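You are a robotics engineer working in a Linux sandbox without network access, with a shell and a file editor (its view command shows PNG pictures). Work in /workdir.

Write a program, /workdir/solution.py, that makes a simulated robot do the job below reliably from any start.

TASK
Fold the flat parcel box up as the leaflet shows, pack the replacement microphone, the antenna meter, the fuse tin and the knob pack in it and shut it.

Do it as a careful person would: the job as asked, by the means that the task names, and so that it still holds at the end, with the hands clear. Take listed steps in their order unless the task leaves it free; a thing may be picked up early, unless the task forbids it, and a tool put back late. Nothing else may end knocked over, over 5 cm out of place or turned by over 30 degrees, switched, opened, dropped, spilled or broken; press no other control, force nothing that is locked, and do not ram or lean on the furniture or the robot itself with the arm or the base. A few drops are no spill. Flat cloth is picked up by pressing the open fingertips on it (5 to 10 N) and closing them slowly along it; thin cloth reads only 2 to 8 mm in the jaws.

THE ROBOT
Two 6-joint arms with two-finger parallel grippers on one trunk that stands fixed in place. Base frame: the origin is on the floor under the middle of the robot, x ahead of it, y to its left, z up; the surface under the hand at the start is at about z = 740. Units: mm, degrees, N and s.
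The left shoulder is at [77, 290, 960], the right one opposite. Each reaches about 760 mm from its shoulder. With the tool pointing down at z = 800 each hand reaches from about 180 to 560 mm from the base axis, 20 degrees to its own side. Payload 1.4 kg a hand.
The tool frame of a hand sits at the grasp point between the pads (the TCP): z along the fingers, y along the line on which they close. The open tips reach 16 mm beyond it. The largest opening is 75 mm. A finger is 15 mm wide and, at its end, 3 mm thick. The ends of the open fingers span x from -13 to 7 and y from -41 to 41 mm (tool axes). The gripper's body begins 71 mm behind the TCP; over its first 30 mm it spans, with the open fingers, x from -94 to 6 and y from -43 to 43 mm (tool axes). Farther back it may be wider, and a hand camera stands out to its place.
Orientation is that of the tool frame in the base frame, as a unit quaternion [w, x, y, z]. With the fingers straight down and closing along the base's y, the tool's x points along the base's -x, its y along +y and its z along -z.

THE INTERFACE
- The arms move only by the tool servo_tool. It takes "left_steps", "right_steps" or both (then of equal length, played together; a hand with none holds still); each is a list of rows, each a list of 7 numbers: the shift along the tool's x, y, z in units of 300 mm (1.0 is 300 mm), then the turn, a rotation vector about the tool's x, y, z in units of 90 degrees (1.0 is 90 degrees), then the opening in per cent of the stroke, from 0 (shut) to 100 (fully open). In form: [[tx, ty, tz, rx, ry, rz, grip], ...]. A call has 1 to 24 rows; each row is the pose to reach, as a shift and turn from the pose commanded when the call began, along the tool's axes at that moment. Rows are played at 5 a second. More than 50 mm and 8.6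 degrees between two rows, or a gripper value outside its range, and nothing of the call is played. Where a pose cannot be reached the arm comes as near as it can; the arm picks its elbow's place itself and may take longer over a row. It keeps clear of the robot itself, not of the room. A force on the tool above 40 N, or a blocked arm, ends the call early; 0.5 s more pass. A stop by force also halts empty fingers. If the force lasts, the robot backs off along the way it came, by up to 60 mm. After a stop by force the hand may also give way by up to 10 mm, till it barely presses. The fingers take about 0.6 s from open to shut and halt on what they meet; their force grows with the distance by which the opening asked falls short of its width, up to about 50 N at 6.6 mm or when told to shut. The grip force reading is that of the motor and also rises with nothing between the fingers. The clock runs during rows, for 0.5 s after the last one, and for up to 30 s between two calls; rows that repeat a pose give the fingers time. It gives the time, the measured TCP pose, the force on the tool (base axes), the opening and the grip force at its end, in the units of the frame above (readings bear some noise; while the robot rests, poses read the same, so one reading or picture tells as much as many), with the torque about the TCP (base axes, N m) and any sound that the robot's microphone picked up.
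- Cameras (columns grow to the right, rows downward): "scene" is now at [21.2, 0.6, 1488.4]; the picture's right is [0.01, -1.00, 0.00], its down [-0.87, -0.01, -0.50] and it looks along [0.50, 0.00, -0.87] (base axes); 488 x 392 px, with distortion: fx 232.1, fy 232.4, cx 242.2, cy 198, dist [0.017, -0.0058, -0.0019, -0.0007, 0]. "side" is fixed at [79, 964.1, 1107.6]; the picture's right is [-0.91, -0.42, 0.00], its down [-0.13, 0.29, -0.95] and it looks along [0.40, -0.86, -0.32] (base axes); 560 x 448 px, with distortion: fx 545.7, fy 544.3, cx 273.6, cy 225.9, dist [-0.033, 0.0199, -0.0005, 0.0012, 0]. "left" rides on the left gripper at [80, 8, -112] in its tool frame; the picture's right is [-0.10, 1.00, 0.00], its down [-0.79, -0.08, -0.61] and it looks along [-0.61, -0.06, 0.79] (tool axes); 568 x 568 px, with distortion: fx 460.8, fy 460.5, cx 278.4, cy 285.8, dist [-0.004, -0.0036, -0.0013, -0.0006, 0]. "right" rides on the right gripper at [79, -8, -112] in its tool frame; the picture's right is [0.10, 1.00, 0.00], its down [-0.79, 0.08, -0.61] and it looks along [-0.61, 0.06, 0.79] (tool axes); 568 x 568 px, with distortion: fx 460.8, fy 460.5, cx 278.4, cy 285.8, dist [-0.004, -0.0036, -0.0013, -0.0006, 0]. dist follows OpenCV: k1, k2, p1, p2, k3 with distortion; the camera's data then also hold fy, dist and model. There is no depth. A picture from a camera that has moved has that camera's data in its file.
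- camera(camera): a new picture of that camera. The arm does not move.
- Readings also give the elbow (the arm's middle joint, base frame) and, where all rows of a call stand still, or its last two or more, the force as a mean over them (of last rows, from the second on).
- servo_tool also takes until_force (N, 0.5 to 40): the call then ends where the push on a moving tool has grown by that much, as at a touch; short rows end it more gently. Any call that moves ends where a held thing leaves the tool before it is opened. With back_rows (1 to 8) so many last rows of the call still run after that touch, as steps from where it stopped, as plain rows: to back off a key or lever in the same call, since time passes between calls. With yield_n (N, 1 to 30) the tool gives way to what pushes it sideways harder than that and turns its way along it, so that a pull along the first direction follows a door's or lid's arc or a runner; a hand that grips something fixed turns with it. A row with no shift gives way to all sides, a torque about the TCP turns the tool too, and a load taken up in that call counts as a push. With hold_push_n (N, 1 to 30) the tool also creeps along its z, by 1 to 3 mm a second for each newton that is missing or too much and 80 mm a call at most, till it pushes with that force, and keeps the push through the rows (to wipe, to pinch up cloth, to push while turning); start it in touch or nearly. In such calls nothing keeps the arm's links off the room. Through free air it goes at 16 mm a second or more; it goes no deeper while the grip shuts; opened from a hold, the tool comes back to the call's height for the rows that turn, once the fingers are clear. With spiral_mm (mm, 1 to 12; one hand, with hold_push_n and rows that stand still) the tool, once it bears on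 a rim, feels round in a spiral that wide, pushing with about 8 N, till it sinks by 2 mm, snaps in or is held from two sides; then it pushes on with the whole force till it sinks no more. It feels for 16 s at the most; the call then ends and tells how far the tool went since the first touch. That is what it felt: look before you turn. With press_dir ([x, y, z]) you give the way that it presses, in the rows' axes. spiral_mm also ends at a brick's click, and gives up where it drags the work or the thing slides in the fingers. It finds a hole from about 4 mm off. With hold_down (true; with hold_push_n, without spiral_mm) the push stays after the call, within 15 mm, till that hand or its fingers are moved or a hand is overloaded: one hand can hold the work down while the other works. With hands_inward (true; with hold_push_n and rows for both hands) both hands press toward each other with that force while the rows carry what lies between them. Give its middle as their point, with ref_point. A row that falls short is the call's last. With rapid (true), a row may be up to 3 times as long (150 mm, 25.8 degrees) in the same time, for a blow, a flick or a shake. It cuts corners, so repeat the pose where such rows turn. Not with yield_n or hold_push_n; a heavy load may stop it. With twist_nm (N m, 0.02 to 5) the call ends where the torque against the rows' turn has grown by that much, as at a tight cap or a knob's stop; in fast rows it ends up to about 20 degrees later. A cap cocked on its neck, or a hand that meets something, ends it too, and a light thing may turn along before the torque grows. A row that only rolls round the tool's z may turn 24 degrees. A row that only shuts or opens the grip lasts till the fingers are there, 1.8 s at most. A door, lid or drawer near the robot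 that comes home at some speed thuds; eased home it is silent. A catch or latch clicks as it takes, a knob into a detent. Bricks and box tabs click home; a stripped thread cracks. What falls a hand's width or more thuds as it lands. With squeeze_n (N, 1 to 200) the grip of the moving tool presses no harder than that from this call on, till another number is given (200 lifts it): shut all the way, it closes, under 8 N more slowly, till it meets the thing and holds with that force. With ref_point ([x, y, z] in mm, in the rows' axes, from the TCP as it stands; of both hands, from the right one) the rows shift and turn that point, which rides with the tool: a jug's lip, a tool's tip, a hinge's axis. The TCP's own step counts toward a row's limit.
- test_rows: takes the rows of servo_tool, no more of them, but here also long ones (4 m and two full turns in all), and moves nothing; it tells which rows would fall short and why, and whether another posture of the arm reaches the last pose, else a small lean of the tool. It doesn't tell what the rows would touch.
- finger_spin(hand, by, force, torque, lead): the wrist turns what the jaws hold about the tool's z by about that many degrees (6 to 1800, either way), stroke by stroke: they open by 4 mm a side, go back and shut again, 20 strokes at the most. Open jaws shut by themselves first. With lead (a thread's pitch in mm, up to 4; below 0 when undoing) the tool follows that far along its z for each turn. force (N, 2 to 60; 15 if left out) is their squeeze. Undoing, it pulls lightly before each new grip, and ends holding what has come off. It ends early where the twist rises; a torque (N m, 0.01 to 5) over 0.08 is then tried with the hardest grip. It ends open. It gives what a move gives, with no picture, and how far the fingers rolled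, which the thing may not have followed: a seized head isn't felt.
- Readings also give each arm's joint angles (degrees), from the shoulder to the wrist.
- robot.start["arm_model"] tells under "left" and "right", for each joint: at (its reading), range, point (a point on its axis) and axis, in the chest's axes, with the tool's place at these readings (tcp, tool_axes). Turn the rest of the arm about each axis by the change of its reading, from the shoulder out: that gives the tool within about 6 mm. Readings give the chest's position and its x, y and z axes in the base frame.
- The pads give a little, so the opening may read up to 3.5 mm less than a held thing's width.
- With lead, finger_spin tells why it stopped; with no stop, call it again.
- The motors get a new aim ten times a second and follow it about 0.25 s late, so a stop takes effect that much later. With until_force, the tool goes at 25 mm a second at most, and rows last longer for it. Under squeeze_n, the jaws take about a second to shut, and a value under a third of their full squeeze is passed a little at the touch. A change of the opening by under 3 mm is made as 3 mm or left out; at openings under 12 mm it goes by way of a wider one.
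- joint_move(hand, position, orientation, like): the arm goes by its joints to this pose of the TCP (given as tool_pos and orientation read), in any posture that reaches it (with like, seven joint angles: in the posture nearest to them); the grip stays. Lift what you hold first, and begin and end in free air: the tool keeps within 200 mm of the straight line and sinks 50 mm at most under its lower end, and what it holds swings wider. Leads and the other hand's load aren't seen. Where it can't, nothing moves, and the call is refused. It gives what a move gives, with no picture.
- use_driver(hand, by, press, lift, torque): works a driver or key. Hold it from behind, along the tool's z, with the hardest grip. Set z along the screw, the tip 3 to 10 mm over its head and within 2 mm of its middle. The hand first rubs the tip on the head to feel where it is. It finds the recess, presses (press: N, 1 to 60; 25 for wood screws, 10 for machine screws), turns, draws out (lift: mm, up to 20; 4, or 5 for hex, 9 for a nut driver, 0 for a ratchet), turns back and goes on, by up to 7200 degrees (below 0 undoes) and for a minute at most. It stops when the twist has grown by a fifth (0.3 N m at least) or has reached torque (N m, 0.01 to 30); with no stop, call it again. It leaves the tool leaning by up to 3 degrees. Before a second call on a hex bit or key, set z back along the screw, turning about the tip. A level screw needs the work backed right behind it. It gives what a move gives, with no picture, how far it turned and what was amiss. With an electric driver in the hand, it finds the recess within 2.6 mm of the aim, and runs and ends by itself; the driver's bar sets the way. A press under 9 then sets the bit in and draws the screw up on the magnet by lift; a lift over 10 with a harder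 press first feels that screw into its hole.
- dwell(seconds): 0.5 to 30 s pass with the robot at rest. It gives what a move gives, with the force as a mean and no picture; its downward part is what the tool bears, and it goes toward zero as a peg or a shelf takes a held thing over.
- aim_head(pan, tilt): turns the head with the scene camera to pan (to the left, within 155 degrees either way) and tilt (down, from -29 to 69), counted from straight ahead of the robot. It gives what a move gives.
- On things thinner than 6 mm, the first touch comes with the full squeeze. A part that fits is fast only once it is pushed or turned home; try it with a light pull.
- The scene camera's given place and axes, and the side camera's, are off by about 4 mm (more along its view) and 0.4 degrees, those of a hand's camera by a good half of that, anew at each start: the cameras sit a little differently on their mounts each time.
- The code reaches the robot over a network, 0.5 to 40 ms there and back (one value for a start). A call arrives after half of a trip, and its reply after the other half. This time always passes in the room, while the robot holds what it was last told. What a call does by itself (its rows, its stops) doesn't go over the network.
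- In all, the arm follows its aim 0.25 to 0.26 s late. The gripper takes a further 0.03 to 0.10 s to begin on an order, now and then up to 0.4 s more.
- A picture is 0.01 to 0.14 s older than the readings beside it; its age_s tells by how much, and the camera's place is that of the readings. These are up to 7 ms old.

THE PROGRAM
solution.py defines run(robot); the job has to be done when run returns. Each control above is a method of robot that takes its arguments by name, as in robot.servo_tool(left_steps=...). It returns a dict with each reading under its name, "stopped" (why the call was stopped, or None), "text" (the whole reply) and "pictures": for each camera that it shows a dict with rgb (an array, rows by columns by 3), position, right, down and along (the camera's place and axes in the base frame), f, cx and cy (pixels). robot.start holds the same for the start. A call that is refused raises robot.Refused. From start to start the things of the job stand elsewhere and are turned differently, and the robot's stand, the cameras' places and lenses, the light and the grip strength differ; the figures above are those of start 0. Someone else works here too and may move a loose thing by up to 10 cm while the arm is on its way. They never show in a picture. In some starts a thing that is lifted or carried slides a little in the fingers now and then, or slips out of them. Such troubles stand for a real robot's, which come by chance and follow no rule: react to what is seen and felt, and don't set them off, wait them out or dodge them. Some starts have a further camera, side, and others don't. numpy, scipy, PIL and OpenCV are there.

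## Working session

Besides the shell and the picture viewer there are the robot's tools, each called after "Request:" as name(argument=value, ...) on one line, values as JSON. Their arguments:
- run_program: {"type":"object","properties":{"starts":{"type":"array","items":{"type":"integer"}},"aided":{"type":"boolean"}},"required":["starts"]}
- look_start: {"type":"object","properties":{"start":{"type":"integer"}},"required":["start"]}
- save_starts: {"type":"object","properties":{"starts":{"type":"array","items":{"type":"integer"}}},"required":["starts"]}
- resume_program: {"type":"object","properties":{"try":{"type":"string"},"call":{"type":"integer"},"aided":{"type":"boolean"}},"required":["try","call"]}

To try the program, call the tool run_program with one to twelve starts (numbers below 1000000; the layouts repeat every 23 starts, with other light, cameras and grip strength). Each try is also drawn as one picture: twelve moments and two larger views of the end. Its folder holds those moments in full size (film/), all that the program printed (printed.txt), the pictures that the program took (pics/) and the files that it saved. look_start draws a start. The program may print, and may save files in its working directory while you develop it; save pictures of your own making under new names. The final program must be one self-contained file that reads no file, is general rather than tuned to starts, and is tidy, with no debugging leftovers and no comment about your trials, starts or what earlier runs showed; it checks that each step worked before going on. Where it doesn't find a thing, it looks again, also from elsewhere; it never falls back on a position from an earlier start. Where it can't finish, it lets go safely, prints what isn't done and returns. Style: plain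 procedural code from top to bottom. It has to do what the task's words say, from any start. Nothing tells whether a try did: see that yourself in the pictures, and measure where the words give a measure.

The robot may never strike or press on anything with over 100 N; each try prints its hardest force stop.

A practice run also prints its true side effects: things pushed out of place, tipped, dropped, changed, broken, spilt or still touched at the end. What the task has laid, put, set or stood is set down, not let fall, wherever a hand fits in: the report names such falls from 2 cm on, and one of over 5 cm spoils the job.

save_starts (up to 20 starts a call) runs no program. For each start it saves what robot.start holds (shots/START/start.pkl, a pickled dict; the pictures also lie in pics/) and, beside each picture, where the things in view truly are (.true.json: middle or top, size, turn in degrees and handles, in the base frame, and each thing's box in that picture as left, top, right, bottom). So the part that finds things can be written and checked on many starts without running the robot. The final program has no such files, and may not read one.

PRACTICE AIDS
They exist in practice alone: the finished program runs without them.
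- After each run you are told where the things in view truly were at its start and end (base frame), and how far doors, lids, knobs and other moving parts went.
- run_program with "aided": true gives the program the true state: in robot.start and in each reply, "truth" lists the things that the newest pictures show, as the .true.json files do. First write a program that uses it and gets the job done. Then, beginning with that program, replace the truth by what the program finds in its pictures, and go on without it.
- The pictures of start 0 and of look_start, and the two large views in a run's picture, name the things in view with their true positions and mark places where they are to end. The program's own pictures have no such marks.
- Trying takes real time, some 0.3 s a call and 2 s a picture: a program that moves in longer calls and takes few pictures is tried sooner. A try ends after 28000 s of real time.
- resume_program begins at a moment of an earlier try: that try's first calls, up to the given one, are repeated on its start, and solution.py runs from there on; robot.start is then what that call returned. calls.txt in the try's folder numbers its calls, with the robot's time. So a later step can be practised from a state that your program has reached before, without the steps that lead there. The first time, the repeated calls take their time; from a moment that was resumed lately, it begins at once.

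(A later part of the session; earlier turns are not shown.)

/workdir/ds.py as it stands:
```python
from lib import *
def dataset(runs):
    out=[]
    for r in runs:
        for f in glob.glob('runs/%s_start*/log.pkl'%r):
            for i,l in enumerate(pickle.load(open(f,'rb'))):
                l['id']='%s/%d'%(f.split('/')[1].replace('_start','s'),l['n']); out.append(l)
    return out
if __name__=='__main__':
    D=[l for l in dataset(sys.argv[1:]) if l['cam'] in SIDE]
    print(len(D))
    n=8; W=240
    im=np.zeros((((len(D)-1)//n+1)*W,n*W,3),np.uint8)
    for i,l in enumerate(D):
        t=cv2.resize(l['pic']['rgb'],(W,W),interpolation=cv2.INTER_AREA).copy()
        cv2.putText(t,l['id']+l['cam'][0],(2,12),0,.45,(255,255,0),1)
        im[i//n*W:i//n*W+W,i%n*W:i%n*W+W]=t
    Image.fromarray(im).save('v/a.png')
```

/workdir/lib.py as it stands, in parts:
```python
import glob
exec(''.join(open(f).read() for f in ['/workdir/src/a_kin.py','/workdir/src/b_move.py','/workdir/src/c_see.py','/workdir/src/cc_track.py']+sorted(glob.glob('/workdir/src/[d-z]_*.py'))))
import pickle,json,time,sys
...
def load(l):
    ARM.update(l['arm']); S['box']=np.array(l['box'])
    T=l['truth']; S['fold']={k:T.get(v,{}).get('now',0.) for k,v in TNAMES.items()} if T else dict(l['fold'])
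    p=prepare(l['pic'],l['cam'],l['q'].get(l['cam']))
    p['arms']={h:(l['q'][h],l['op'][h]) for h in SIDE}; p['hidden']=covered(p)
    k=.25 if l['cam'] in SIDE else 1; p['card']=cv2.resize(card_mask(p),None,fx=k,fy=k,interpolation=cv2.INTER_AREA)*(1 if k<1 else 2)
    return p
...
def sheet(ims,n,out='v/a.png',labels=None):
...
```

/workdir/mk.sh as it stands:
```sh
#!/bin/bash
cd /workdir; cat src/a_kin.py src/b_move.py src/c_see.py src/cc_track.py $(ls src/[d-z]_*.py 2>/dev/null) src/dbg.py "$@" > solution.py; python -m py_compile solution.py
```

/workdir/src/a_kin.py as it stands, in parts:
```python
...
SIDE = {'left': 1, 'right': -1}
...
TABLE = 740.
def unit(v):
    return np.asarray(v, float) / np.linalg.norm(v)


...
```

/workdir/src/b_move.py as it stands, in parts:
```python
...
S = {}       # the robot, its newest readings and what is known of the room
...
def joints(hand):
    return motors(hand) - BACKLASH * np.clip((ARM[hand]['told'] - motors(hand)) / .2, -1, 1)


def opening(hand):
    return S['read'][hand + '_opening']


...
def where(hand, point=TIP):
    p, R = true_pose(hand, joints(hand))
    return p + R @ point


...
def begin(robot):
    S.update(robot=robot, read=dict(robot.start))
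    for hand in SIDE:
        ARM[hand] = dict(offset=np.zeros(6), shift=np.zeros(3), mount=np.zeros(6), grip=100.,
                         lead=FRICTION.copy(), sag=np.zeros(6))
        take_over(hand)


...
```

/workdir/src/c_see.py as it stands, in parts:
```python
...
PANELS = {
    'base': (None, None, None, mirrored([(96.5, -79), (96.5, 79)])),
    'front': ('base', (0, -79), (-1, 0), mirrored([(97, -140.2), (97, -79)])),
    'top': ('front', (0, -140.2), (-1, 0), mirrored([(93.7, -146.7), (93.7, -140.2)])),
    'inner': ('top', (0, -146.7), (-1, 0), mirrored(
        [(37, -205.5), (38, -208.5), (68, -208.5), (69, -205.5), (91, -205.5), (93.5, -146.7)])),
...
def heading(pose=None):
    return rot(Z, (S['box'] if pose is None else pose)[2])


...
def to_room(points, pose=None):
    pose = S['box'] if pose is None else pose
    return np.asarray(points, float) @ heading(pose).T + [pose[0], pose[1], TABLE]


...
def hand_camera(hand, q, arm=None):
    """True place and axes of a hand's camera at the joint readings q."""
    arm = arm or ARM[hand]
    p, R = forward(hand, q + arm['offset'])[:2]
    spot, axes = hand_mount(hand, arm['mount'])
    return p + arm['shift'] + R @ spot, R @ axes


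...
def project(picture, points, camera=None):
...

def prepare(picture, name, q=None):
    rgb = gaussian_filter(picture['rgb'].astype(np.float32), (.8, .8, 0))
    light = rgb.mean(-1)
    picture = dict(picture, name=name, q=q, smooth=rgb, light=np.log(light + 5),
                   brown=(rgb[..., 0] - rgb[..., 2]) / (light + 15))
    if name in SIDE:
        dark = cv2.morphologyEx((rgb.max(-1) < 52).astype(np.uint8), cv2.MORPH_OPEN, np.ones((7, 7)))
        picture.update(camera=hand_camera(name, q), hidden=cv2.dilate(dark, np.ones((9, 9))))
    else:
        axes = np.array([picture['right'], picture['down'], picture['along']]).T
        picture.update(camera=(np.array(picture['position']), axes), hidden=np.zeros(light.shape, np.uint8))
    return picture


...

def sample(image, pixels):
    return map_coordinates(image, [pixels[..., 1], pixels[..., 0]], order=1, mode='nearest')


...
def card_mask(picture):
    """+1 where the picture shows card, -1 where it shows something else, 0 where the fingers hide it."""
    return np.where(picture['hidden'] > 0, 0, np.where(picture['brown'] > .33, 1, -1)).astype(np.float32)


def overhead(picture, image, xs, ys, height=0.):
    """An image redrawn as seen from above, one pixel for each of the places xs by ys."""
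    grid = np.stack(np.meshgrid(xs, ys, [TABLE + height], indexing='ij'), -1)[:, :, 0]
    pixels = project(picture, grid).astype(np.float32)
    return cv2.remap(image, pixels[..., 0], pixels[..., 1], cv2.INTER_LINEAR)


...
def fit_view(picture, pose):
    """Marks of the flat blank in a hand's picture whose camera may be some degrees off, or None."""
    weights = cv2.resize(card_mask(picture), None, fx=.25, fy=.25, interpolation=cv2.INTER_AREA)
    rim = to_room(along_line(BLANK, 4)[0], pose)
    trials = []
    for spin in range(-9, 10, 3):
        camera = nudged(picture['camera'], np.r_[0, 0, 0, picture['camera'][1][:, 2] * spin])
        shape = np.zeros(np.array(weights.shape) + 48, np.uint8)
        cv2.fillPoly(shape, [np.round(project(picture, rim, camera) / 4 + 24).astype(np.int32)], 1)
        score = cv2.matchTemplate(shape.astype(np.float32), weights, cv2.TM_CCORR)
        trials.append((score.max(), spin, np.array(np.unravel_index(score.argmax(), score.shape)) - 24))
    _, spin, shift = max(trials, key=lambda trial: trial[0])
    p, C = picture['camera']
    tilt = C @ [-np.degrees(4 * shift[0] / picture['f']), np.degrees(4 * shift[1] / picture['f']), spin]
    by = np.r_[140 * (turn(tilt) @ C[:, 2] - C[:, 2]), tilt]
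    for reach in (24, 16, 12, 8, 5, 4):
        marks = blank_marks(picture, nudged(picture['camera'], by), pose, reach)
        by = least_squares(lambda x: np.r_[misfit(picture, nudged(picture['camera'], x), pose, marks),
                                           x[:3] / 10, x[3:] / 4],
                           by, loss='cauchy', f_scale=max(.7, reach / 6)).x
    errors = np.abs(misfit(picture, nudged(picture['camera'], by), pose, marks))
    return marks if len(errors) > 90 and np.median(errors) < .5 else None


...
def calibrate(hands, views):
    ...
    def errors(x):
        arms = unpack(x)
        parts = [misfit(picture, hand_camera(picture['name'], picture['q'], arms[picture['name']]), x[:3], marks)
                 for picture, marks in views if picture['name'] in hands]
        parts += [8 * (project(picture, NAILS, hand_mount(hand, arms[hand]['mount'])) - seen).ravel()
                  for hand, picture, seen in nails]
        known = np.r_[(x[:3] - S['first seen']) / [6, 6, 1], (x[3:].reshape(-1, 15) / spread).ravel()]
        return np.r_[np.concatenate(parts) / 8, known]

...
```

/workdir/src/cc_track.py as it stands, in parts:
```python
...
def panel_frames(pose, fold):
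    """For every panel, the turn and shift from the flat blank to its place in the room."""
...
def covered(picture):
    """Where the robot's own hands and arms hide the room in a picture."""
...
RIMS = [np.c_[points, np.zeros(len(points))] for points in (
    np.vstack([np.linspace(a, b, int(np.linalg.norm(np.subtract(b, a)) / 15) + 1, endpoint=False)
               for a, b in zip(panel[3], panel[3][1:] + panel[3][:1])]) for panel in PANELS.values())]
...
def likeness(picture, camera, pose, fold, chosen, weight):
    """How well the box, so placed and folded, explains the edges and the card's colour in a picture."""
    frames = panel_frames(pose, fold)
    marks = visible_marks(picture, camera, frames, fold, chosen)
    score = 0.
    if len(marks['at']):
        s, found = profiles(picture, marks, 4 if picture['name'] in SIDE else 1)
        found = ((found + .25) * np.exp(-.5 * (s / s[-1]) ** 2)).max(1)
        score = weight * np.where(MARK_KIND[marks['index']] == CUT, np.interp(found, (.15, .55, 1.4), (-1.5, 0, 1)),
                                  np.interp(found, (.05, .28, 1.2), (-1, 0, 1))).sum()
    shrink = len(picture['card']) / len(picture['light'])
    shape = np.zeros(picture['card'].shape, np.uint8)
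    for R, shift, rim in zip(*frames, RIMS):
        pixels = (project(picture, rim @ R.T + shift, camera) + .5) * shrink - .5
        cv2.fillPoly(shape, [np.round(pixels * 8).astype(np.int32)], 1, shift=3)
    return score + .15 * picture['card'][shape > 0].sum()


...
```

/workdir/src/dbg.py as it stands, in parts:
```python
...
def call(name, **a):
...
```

View /workdir/v/a.png

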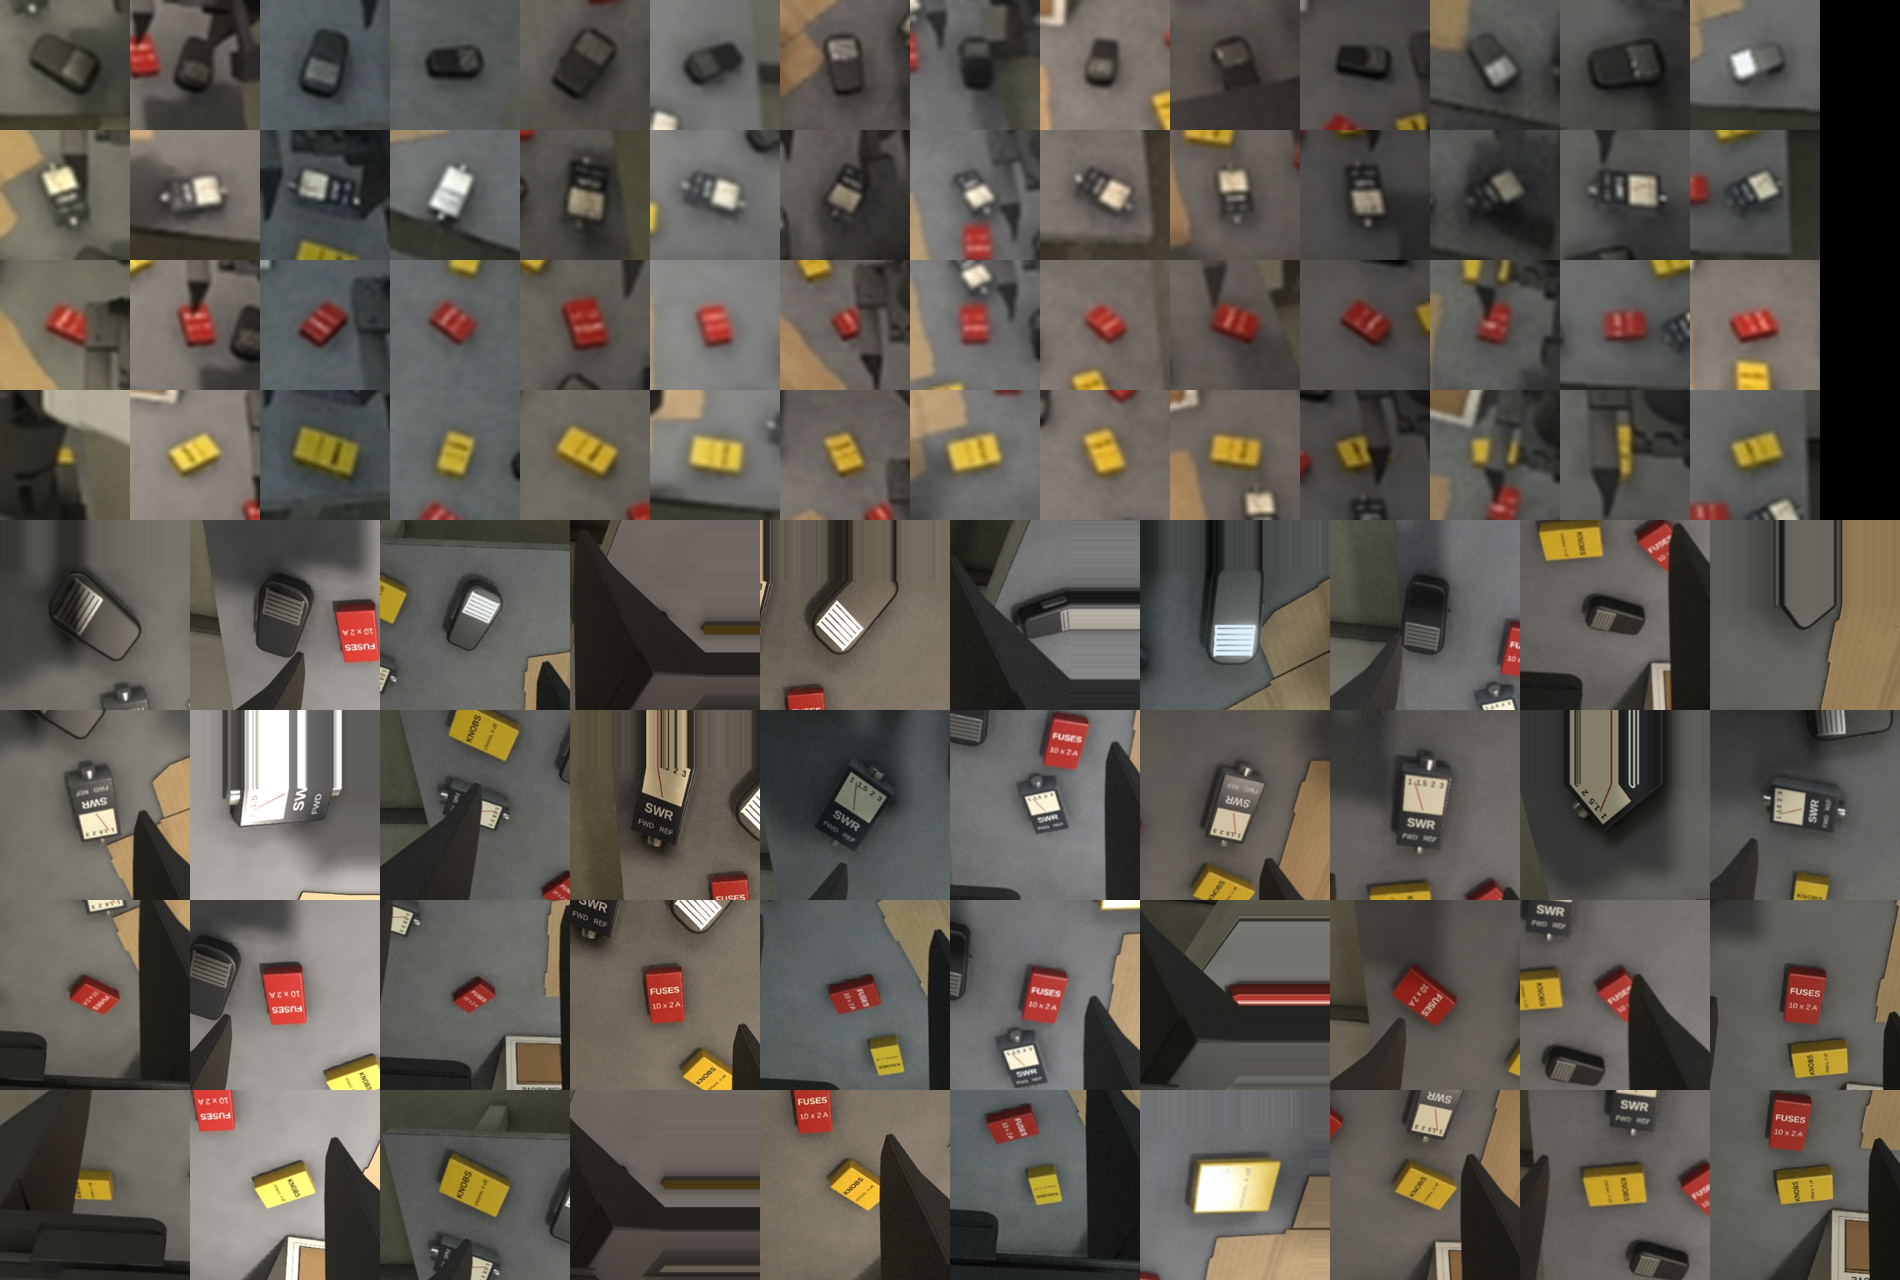

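```bash
cd /workdir; ls runs | tr '\n' ' '; cat > t18.py <<'E'
from lib import *
def start_pic(i,cam='scene'):
    s=pickle.load(open(f'shots/{i}/start.pkl','rb'))
    class R: start=s
    begin(R)
    p=prepare(s['pictures'][cam],cam,joints(cam) if cam in SIDE else None)
    p['arms']={h:(joints(h),opening(h)) for h in SIDE}; p['hidden']=covered(p)
    T={t['name']:t for t in json.load(open(f'shots/{i}/pics/000_{cam}.true.json'))['things']}
    return p,T
if __name__=='__main__':
    ims=[]
    xs,ys=np.arange(950,100,-3.5),np.arange(900,-480,-3.5)
    for i in range(23):
        p,T=start_pic(i)
        im=overhead(p,p['rgb'],xs,ys).copy(); im=np.clip(im*(110/np.median(im)),0,255).astype(np.uint8)
        for x in range(200,900,100): cv2.line(im,(0,int((950-x)/3.5)),(6,int((950-x)/3.5)),(0,255,0))
        for x in range(200,900,100): cv2.circle(im,(int((900+450)/3.5),int((950-x)/3.5)),1,(0,255,0))
        ims.append(im)
    sheet(ims,5,labels=[str(i) for i in range(23)])
E
python t18.py
```

```text
003_start1 004_start1 005_start7 006_start7 007_start7 008_start12 008_start7 009_start7 010_start7 011_start7 012_start7 013_start7 014_start7 015_start1 015_start14 015_start19 015_start7 016_start7 017_start7 018_start7 019_start7 020_start7 021_start7 022_start7 023_start7 024_start7 025_start7 026_start7 027_start7 028_start7 029_start7 030_start7 031_start7 032_start7 033_start7 034_start7 035_start7 036_start7 037_start7 038_start7 039_start7 
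```

View /workdir/v/a.png

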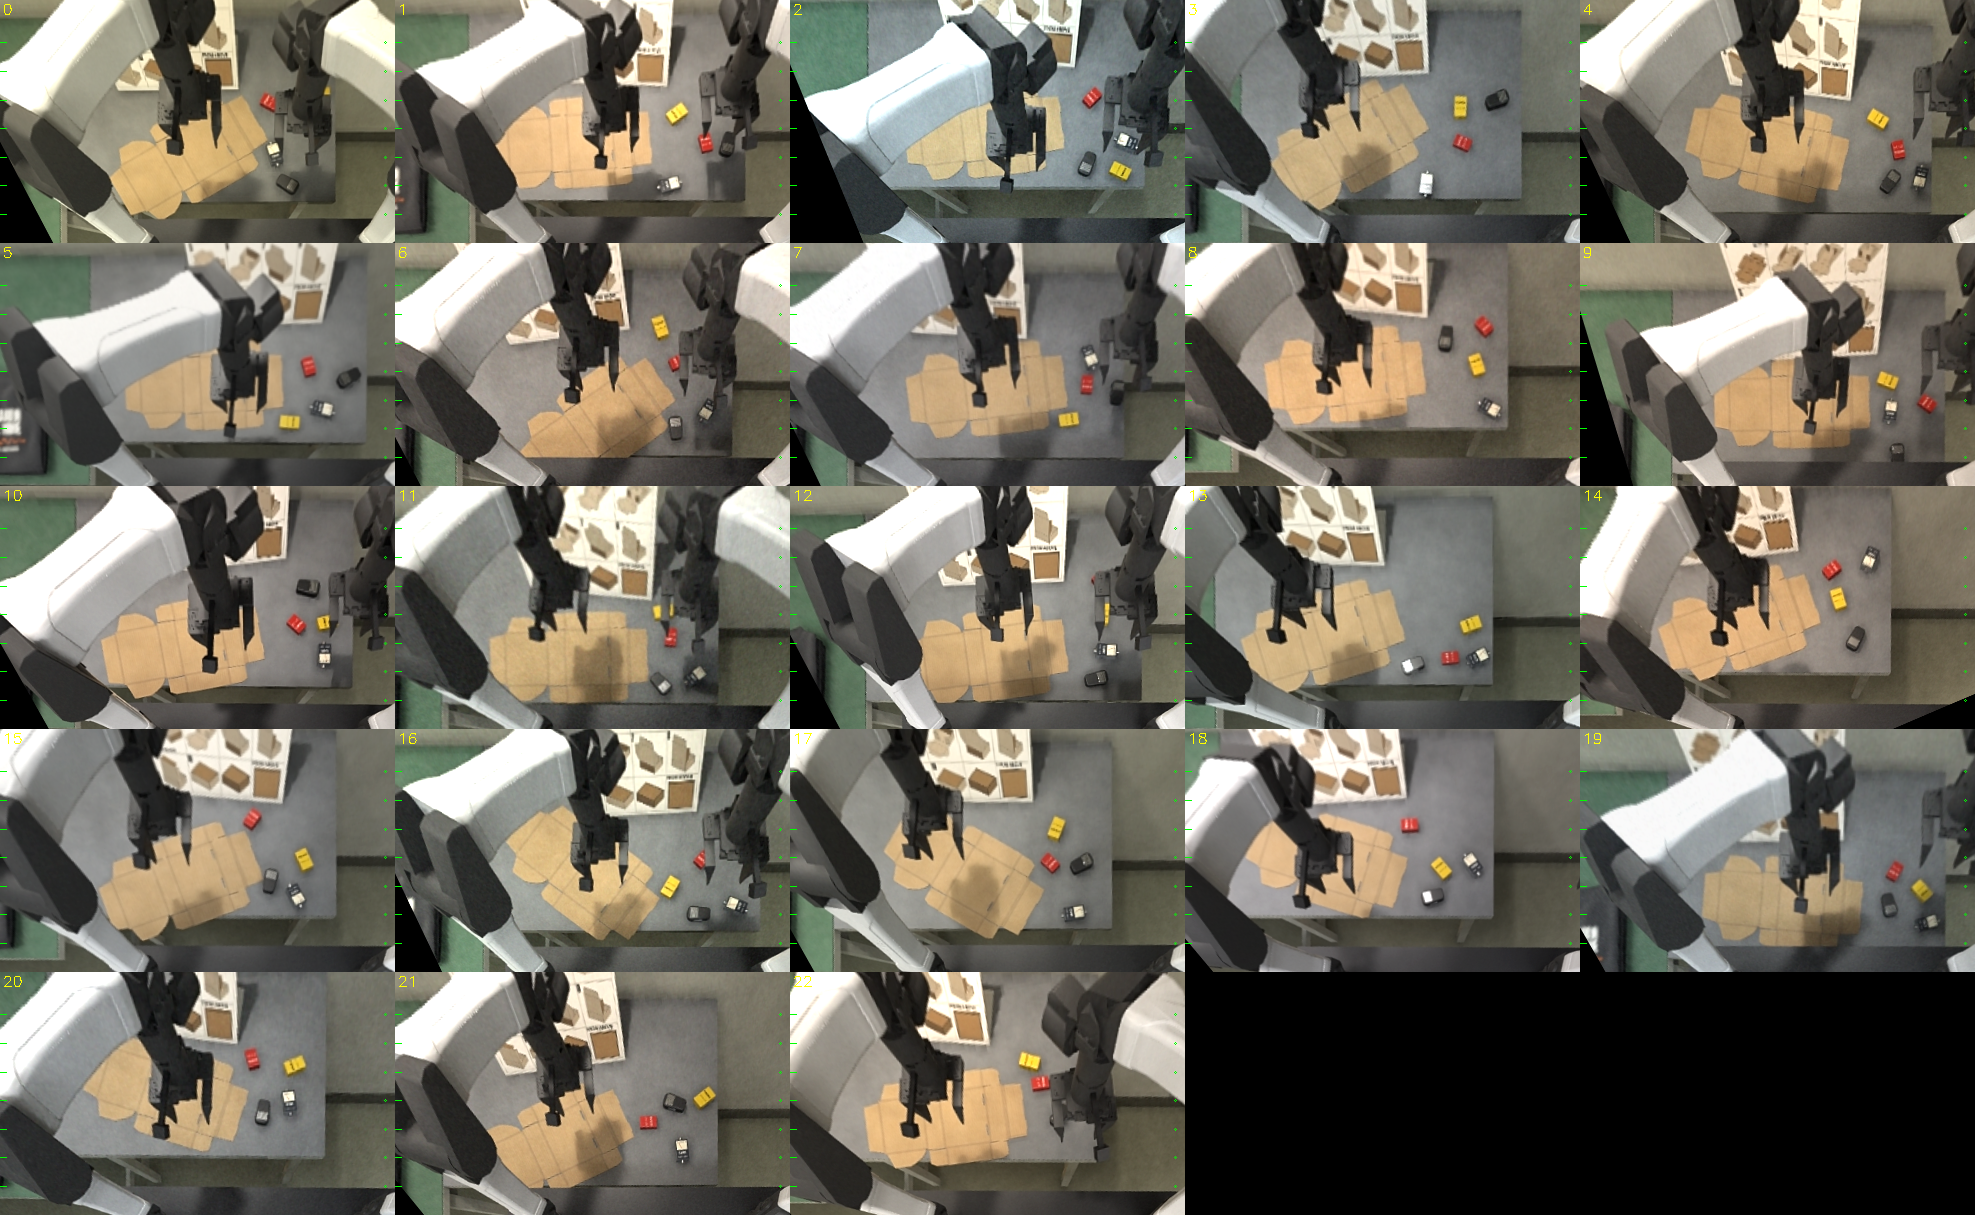

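```bash
cd /workdir; cat > t19.py <<'E'
from ds import *
D=[l for l in dataset(['015','016']) if l['cam']=='scene']
seen=set(); ims=[]
for l in D:
    k=l['id'].split('/')[0]
    if k in seen: continue
    seen.add(k); ims.append(l['pic']['rgb']); print(l['id'], l['q'])
sheet(ims,3)
E
python t19.py
```

```text
015s7/4 {'left': array([-42.14,   6.8 , 107.5 ,  65.85,  89.9 ,  -0.04]), 'right': array([-42.14,   6.4 , 107.7 ,  65.95,  90.4 ,  -0.24])}
015s14/4 {'left': array([-42.51,   7.  , 107.6 ,  65.24,  90.2 ,  -0.04]), 'right': array([-41.96,   7.7 , 107.3 ,  65.75,  90.  ,  -0.46])}
015s1/4 {'left': array([-41.73,   7.  , 107.2 ,  65.75,  90.7 ,   0.06]), 'right': array([-42.14,   6.3 , 107.5 ,  66.15,  91.  ,   0.16])}
015s19/4 {'left': array([-42.33,   6.6 , 107.4 ,  65.75,  91.6 ,  -0.14]), 'right': array([-42.33,   6.6 , 107.5 ,  65.65,  90.2 ,   0.16])}
```

View /workdir/v/a.png

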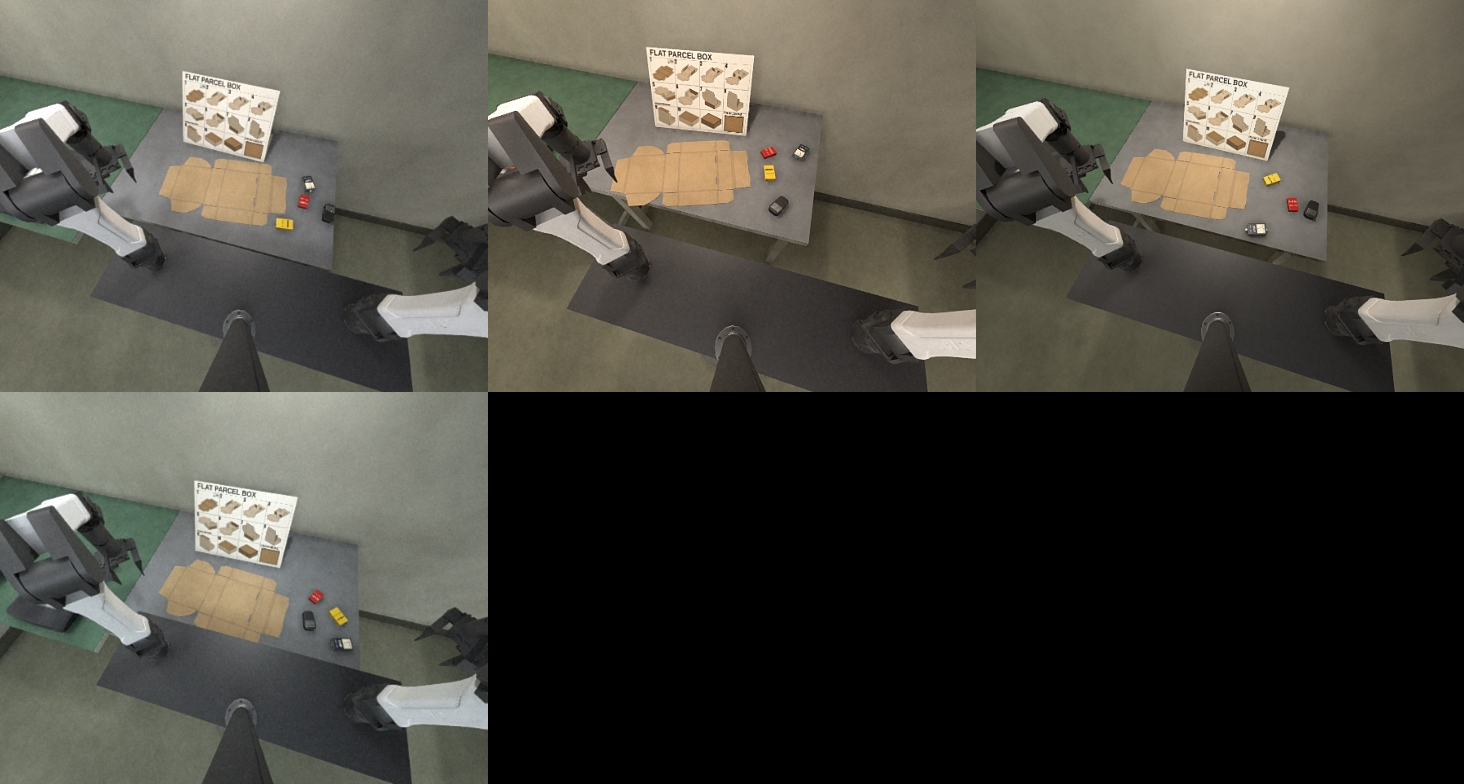

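```bash
cd /workdir; python - <<'E'
import re
s=open('src/c_see.py').read()
old=s[s.index("def prepare("):s.index("def sample(")]
new='''def prepare(picture, name, arms):
    """A picture with its camera's true place, its colours and the parts of it that the robot hides."""
    rgb = gaussian_filter(picture['rgb'].astype(np.float32), (.8, .8, 0))
    light = rgb.mean(-1)
    axes = np.array([picture['right'], picture['down'], picture['along']]).T
    picture = dict(picture, name=name, arms=arms, smooth=rgb, light=np.log(light + 5),
                   brown=(rgb[..., 0] - rgb[..., 2]) / (light + 15),
                   camera=hand_camera(name, arms[name][0]) if name in SIDE else (np.array(picture['position']), axes))
    picture['hidden'] = covered(picture)
    size = .25 if name in SIDE else 1
    picture['card'] = cv2.resize(card_mask(picture), None, fx=size, fy=size, interpolation=cv2.INTER_AREA)
    return picture


def photo(name):
    picture = call('camera', camera=name)['pictures'][name]
    return prepare(picture, name, {hand: (joints(hand), opening(hand)) for hand in SIDE})


'''
s=s.replace(old,new)
s=s.replace("picture['q']","picture['arms'][picture['name']][0]")
s=s.replace("weights = cv2.resize(card_mask(picture), None, fx=.25, fy=.25, interpolation=cv2.INTER_AREA)","weights = picture['card']")
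open('src/c_see.py','w').write(s)
s=open('src/cc_track.py').read()
s=s.replace("return score + .15 * picture['card'][shape > 0].sum()","return score + (.15 if shrink < 1 else .3) * picture['card'][shape > 0].sum()")
open('src/cc_track.py','w').write(s)
s=open('lib.py').read()
a=s.index("    p=prepare(l['pic']"); b=s.index("    return p\n")
s=s[:a]+"    p=prepare(l['pic'],l['cam'],{h:(l['q'][h],l['op'][h]) for h in SIDE})\n"+s[b:]
s=s.replace("'/workdir/src/cc_track.py']","'/workdir/src/cc_track.py','/workdir/src/cd_things.py']")
open('lib.py','w').write(s)
s=open('t18.py').read()
s=s.replace("""p=prepare(s['pictures'][cam],cam,joints(cam) if cam in SIDE else None)
    p['arms']={h:(joints(h),opening(h)) for h in SIDE}; p['hidden']=covered(p)""","p=prepare(s['pictures'][cam],cam,{h:(joints(h),opening(h)) for h in SIDE})")
open('t18.py','w').write(s)
E
sed -i 's#src/cc_track.py#src/cc_track.py src/cd_things.py#' mk.sh
cat > src/cd_things.py <<'E'


# ---------------------------------------------------------------- the table, the leaflet and the things to pack

SIZES = {'microphone': (78, 48, 24), 'meter': (70, 44, 22), 'fuse tin': (58, 38, 18), 'knob pack': (66, 40, 20)}
LENGTHS = {'microphone': 78, 'meter': 86, 'fuse tin': 58, 'knob pack': 66}      # with the meter's sockets


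def find_table(picture):
    """The x of the table's near edge and the y of its right edge."""
    tint = np.log(picture['smooth'] + 8)

    def edge(xs, ys, axis, share):
        slope = gaussian_filter1d(overhead(picture, tint, xs, ys), 1, axis=axis, order=1)
        strength = np.linalg.norm(np.median(slope, axis=1 - axis), axis=1)
        return (xs, ys)[axis][np.argmax(strength >= share * strength.max())]

    x, y = S['box'][:2]
    right = edge(np.arange(x - 120, x + 260, 3.), np.arange(y - 330, y - 650, -3.), 1, .8)
    return edge(np.arange(x - 90, 140, -3.), np.arange(right + 10, y - 170, 3.), 0, .3), right


def find_leaflet(picture):
    """The two ends of the leaflet's foot, the right one first, or None."""
    xs, ys = np.arange(S['box'][0] + 100, 1000, 3.), np.arange(-250, 800, 3.)
    pale = overhead(picture, picture['smooth'].min(-1) * (picture['hidden'] == 0), xs, ys)
    white = cv2.morphologyEx((pale > .72 * np.percentile(pale, 97)).astype(np.uint8), cv2.MORPH_CLOSE, np.ones((5, 5)))
    count, labels, stats = cv2.connectedComponentsWithStats(white)[:3]
    if count < 2 or stats[1:, 4].max() < 1500:
        return None
    sheet = labels == 1 + stats[1:, 4].argmax()
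    rim = np.c_[xs[sheet.argmax(0)], ys][sheet.any(0)]
    trials = [(np.abs(rim[:, 0] - x - slope * (rim[:, 1] - y)) < 5)
              for x, y in rim[::4] for slope in np.arange(-.4, .41, .02)]
    foot = rim[max(trials, key=np.sum)]
    line = np.polyfit(foot[:, 1], foot[:, 0], 1)
    return np.array([[np.polyval(line, y), y] for y in (foot[0, 1], foot[-1, 1])])


def corners_of(name, pose, margin=0.):
    """The eight corners of a thing that lies on the table."""
    half = np.array([LENGTHS[name], SIZES[name][1]]) / 2 + margin
    return to_room([[*half * signs, z] for z in (0, SIZES[name][2])
                    for signs in ((1, 1), (1, -1), (-1, -1), (-1, 1))], pose)


def blot(picture, mask, points):
    cv2.fillConvexPoly(mask, cv2.convexHull(np.round(project(picture, points)).astype(np.int32)), 1)


def box_shape(picture, margin=5):
    """Where the box is in a picture."""
    mask = np.zeros(picture['light'].shape, np.uint8)
    for R, shift, rim in zip(*panel_frames(S['box'], S['fold']), RIMS):
        blot(picture, mask, rim @ R.T + shift)
    return cv2.dilate(mask, np.ones((margin, margin)))


def colours(picture):
    """How red, how yellow and how unlike the table each pixel is."""
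    tint = np.log(picture['smooth'] + 8)
    grey = (picture['hidden'] == 0) & (np.ptp(tint, axis=-1) < .3)
    tint = tint - np.median(tint[grey], axis=0) if grey.any() else tint
    red, green, blue = np.moveaxis(tint, -1, 0)
    return {'fuse tin': np.clip((red - green - .35) / .3, 0, 1), 'knob pack': np.clip((green - blue - .5) / .2, 0, 1)}


def match_item(picture, name, centre, reach, yaws, skip, floor=0.):
    """The pose within reach of a place at which a thing's edges and colour best fit a picture, and how well."""
    length, width, height = SIZES[name]
    step = 1. if picture['name'] in SIDE else 2.
    span = np.arange(-reach - 56, reach + 56.1, step)
    grid = np.stack(np.meshgrid(span, span, [0], indexing='ij'), -1)[:, :, 0]
    hues = colours(picture)
    hue = hues[name] - sum(hues.values()) / 2 if name in hues else -sum(hues.values()) - np.clip(picture['brown'] - .3, 0, .1) * 5
    layers = np.dstack([np.log(picture['smooth'] + 12), hue * (1 - skip)]).astype(np.float32)
    cells = lambda mm: int(round(mm / step))
    corner = 12 if name == 'microphone' else 3
    best = (-np.inf, None)
    for yaw in yaws:
        pose, score = np.r_[centre[:2], yaw], 0
        eye = (picture['camera'][0] - to_room(0 * Z, pose)) @ heading(pose)
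        sides = {}
        for z in floor, floor + height:
            pixels = project(picture, to_room(grid + z * Z, pose)).astype(np.float32)
            view = cv2.remap(layers, pixels, None, cv2.INTER_LINEAR, borderMode=cv2.BORDER_REPLICATE)
            seen = cv2.remap(1 - skip, pixels, None, cv2.INTER_NEAREST)
            slopes = [cv2.Sobel(view[..., :3], -1, axis, 1 - axis) / 4 for axis in (0, 1)]
            for axis, (away, long) in enumerate(((length, width), (width, length))):
                window = (cells(long - 2 * corner) | 1, 1)[::1 - 2 * axis]
                across, along = (np.linalg.norm(slopes[i], axis=-1) for i in (axis, 1 - axis))
                contrast = np.maximum(across - .7 * along, 0)
                edge = cv2.blur(np.where(seen, contrast / (contrast + .25), .12), window)
                for s in (-1, 1):
                    if z > floor or s * eye[axis] > away / 2:
                        sides.setdefault((axis, s), []).append(np.roll(edge, -s * cells(away / 2), axis))
        score = sum(np.sqrt(np.mean(edges, 0) / 2 + np.max(edges, 0) / 2 + .01) for edges in sides.values()) / 4
        score = score + .8 * cv2.blur(view[..., 3], (cells(width) | 1, cells(length) | 1))
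        score = np.where(np.linalg.norm(grid, axis=-1) <= reach, score, -1)
        cell = np.unravel_index(score.argmax(), score.shape)
        best = max(best, (score[cell], np.r_[to_room(grid[cell], pose)[:2], yaw]), key=lambda pair: pair[0])
    return best[1], best[0]


def spot_items(picture, names):
    """Where the scene camera sees these things on the table."""
    near, right = S['table']
    skip = np.ones(picture['light'].shape, np.uint8)
    inside = np.zeros_like(skip)
    blot(picture, inside, np.array([[x, y, TABLE + z] for x in (near + 6, 760) for y in (right + 6, 300) for z in (0, 20)]))
    skip = (1 - inside) | picture['hidden'] | box_shape(picture)
    if S['leaflet'] is not None:
        blot(picture, skip, leaflet_points(15))
    found = {}
    for name in sorted(names, key=['fuse tin', 'knob pack', 'meter', 'microphone'].index):
        pose, score = match_item(picture, name, np.array([(near + 760) / 2, right + 200]), 330, range(0, 180, 12), skip)
        pose, score = match_item(picture, name, pose, 10, pose[2] + np.arange(-12, 13, 4), skip)
        found[name] = pose, score
        blot(picture, skip, corners_of(name, pose, 4))
    return found


def leaflet_points(margin=0.):
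    """Points on the leaflet, which leans back from its foot."""
    a, b = np.c_[S['leaflet'], [TABLE, TABLE]]
    along = unit(b - a)
    slope = np.cross(along, Z) * np.cos(np.radians(LEAN)) + Z * np.sin(np.radians(LEAN))
    return np.vstack([np.linspace(a - margin * along, b + margin * along, 22) + s * slope
                      for s in np.linspace(-margin, 310 + margin, 16)])


LEAN = 55
E
cat > t20.py <<'E'
from t18 import *
from ds import dataset
TN={'replacement microphone':'microphone','antenna meter':'meter','fuse tin':'fuse tin','knob pack':'knob pack'}
ims=[];labs=[]
def one(p,T,lab):
    b=T['flat parcel box']; S['box']=np.r_[b['centre'][:2],b['yaw']]; S['fold']={k:0. for k in PANELS}
    t=time.time(); S['table']=find_table(p); S['leaflet']=find_leaflet(p); F=spot_items(p,list(SIZES))
    out=[]
    for k,n in TN.items():
        pose,sc=F[n]
        if k in T: d=pose[:2]-T[k]['centre'][:2]; out.append('%s %.2f %d,%d %d'%(n[:3],sc,*d,(pose[2]-T[k]['yaw'])%180-90))
        else: out.append('%s %.2f hid'%(n[:3],sc))
    print(lab,np.round(S['table']),None if S['leaflet'] is None else S['leaflet'].round().ravel(),' | '.join(out),'%.1f'%(time.time()-t))
    im=cv2.resize(p['rgb'],None,fx=2,fy=2); pr=lambda x:np.round(project(p,x)*2+.5).astype(np.int32)
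    near,right=S['table']; cv2.polylines(im,[pr(np.array([[near,500,740],[near,right,740],[760,right,740.]]))],False,(0,255,0))
    if S['leaflet'] is not None:
        for q in pr(leaflet_points())[::3]: cv2.circle(im,tuple(q.tolist()),1,(255,0,0),-1)
    for n,(pose,sc) in F.items(): cv2.polylines(im,[pr(corners_of(n,pose)[4:])],True,(0,255,255))
    c=pr(np.array([520.,50,740])); ims.append(cv2.getRectSubPix(im,(480,400),(float(c[0]),float(c[1])-20))); labs.append(lab)
if __name__=='__main__':
  seen=set()
  for l in dataset(['015']):
    k=l['id'].split('/')[0]
    if k in seen or l['cam']!='scene': continue
    seen.add(k); l['box']=[0,0,0]; p=load(l); _,T=start_pic(int(k[4:])); p=load(l); one(p,T,k)
  for i in (3,8,13,15,17,18,20,21,2,4,5,9,10,16): one(*start_pic(i),str(i))
  sheet(ims[:12],4,labels=labs)
E
python t20.py
```

```text
015s7 [ 203. -263.] [617.  77. 638. 497.] mic 0.56 112,104 34 | met 0.66 -123,-80 -22 | fus 1.04 -2,11 -1 | kno 1.03 -1,11 -2 3.5
015s14 [ 302. -186.] [727. 140. 673. 554.] mic 0.59 269,-59 16 | met 0.72 -274,41 -10 | fus 1.05 -2,-8 0 | kno 1.00 -3,-8 -2 3.6
015s1 [ 256. -322.] [653. -46. 667. 374.] mic 0.64 -146,209 -56 | met 0.75 141,-196 67 | fus 1.11 0,5 -2 | kno 0.98 0,4 -2 3.5
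015s19 [ 199. -376.] [563. -16. 560. 407.] mic 0.63 -65,-120 86 | met 0.70 62,132 -89 | fus 1.04 2,3 0 | kno 1.04 1,3 2 3.5
3 [ 262. -269.] [695.  53. 686. 284.] mic 0.65 -285,247 61 | met 0.73 297,-237 -63 | fus 1.06 8,5 2 | kno 0.98 9,5 2 3.6
8 [ 311. -226.] [692.  56. 727. 347.] mic 0.58 -232,-152 65 | met 0.71 248,150 -71 | fus 1.01 9,0 2 | kno 0.99 7,0 2 3.3
13 [ 261. -174.] [675. 206. 682. 419.] mic 0.60 3,0 -20 | met 0.63 6,7 3 | fus 1.02 7,4 -4 | kno 1.02 9,4 -2 3.5
15 [ 300. -275.] [695. -85. 721. 233.] mic 0.57 -59,-84 40 | met 0.62 46,89 -40 | fus 0.96 2,2 0 | kno 1.02 -2,4 -1 3.4
17 [ 260. -226.] [699.  56. 698. 290.] mic 0.60 -166,38 -10 | met 0.71 176,-22 17 | fus 1.06 4,4 2 | kno 0.99 6,5 2 3.5
18 [ 301. -177.] [713. 131. 693. 422.] mic 0.61 100,-141 -69 | met 0.70 -112,132 64 | fus 1.01 -2,-1 3 | kno 1.05 -3,0 -1 3.7
20 [ 311. -237.] [777. 704. 757. 740.] mic 0.62 35,-96 9 | met 0.71 -20,83 -21 | fus 1.04 14,-5 0 | kno 0.99 12,-7 0 3.8
21 [ 210. -227.] [776. 143. 745. 290.] mic 0.65 -163,-22 -59 | met 0.72 169,19 66 | fus 1.09 7,0 0 | kno 1.11 7,2 0 3.6
2 [ 301. -196.] [596. 632. 596. 797.] mic 0.55 356,122 43 | met 0.53 -85,123 88 | fus 0.91 0,-8 -2 | kno 0.72 29,100 88 3.7
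4 [ 212. -264.] [710. 710. 692. 752.] mic 0.57 445,145 20 | met 0.71 -1,98 -27 | fus 1.11 9,0 1 | kno 1.06 9,0 1 4.2
5 [ 261. -378.] [ 940. -202.  949.  254.] mic 0.58 -102,97 -34 | met 0.70 112,-91 37 | fus 1.05 4,-1 0 | kno 0.94 3,-1 -2 4.0
9 [ 191. -291.] [ 954. -178.  926.  410.] mic 0.56 471,85 -9 | met 0.58 -153,-23 7 | fus 0.66 -30,129 -62 | kno 1.01 -10,1 -1 4.2
10 [ 255. -249.] [541. 689. 497. 797.] mic 0.54 -10,205 -76 | met 0.58 2,2 -4 | fus 1.08 1,-5 0 | kno 0.75 123,65 -23 4.0
16 [ 252. -399.] [637. 683. 690. 797.] mic 0.58 344,223 47 | met 0.73 -30,125 12 | fus 0.70 -166,-109 -68 | kno 1.06 -3,2 -1 4.1
```

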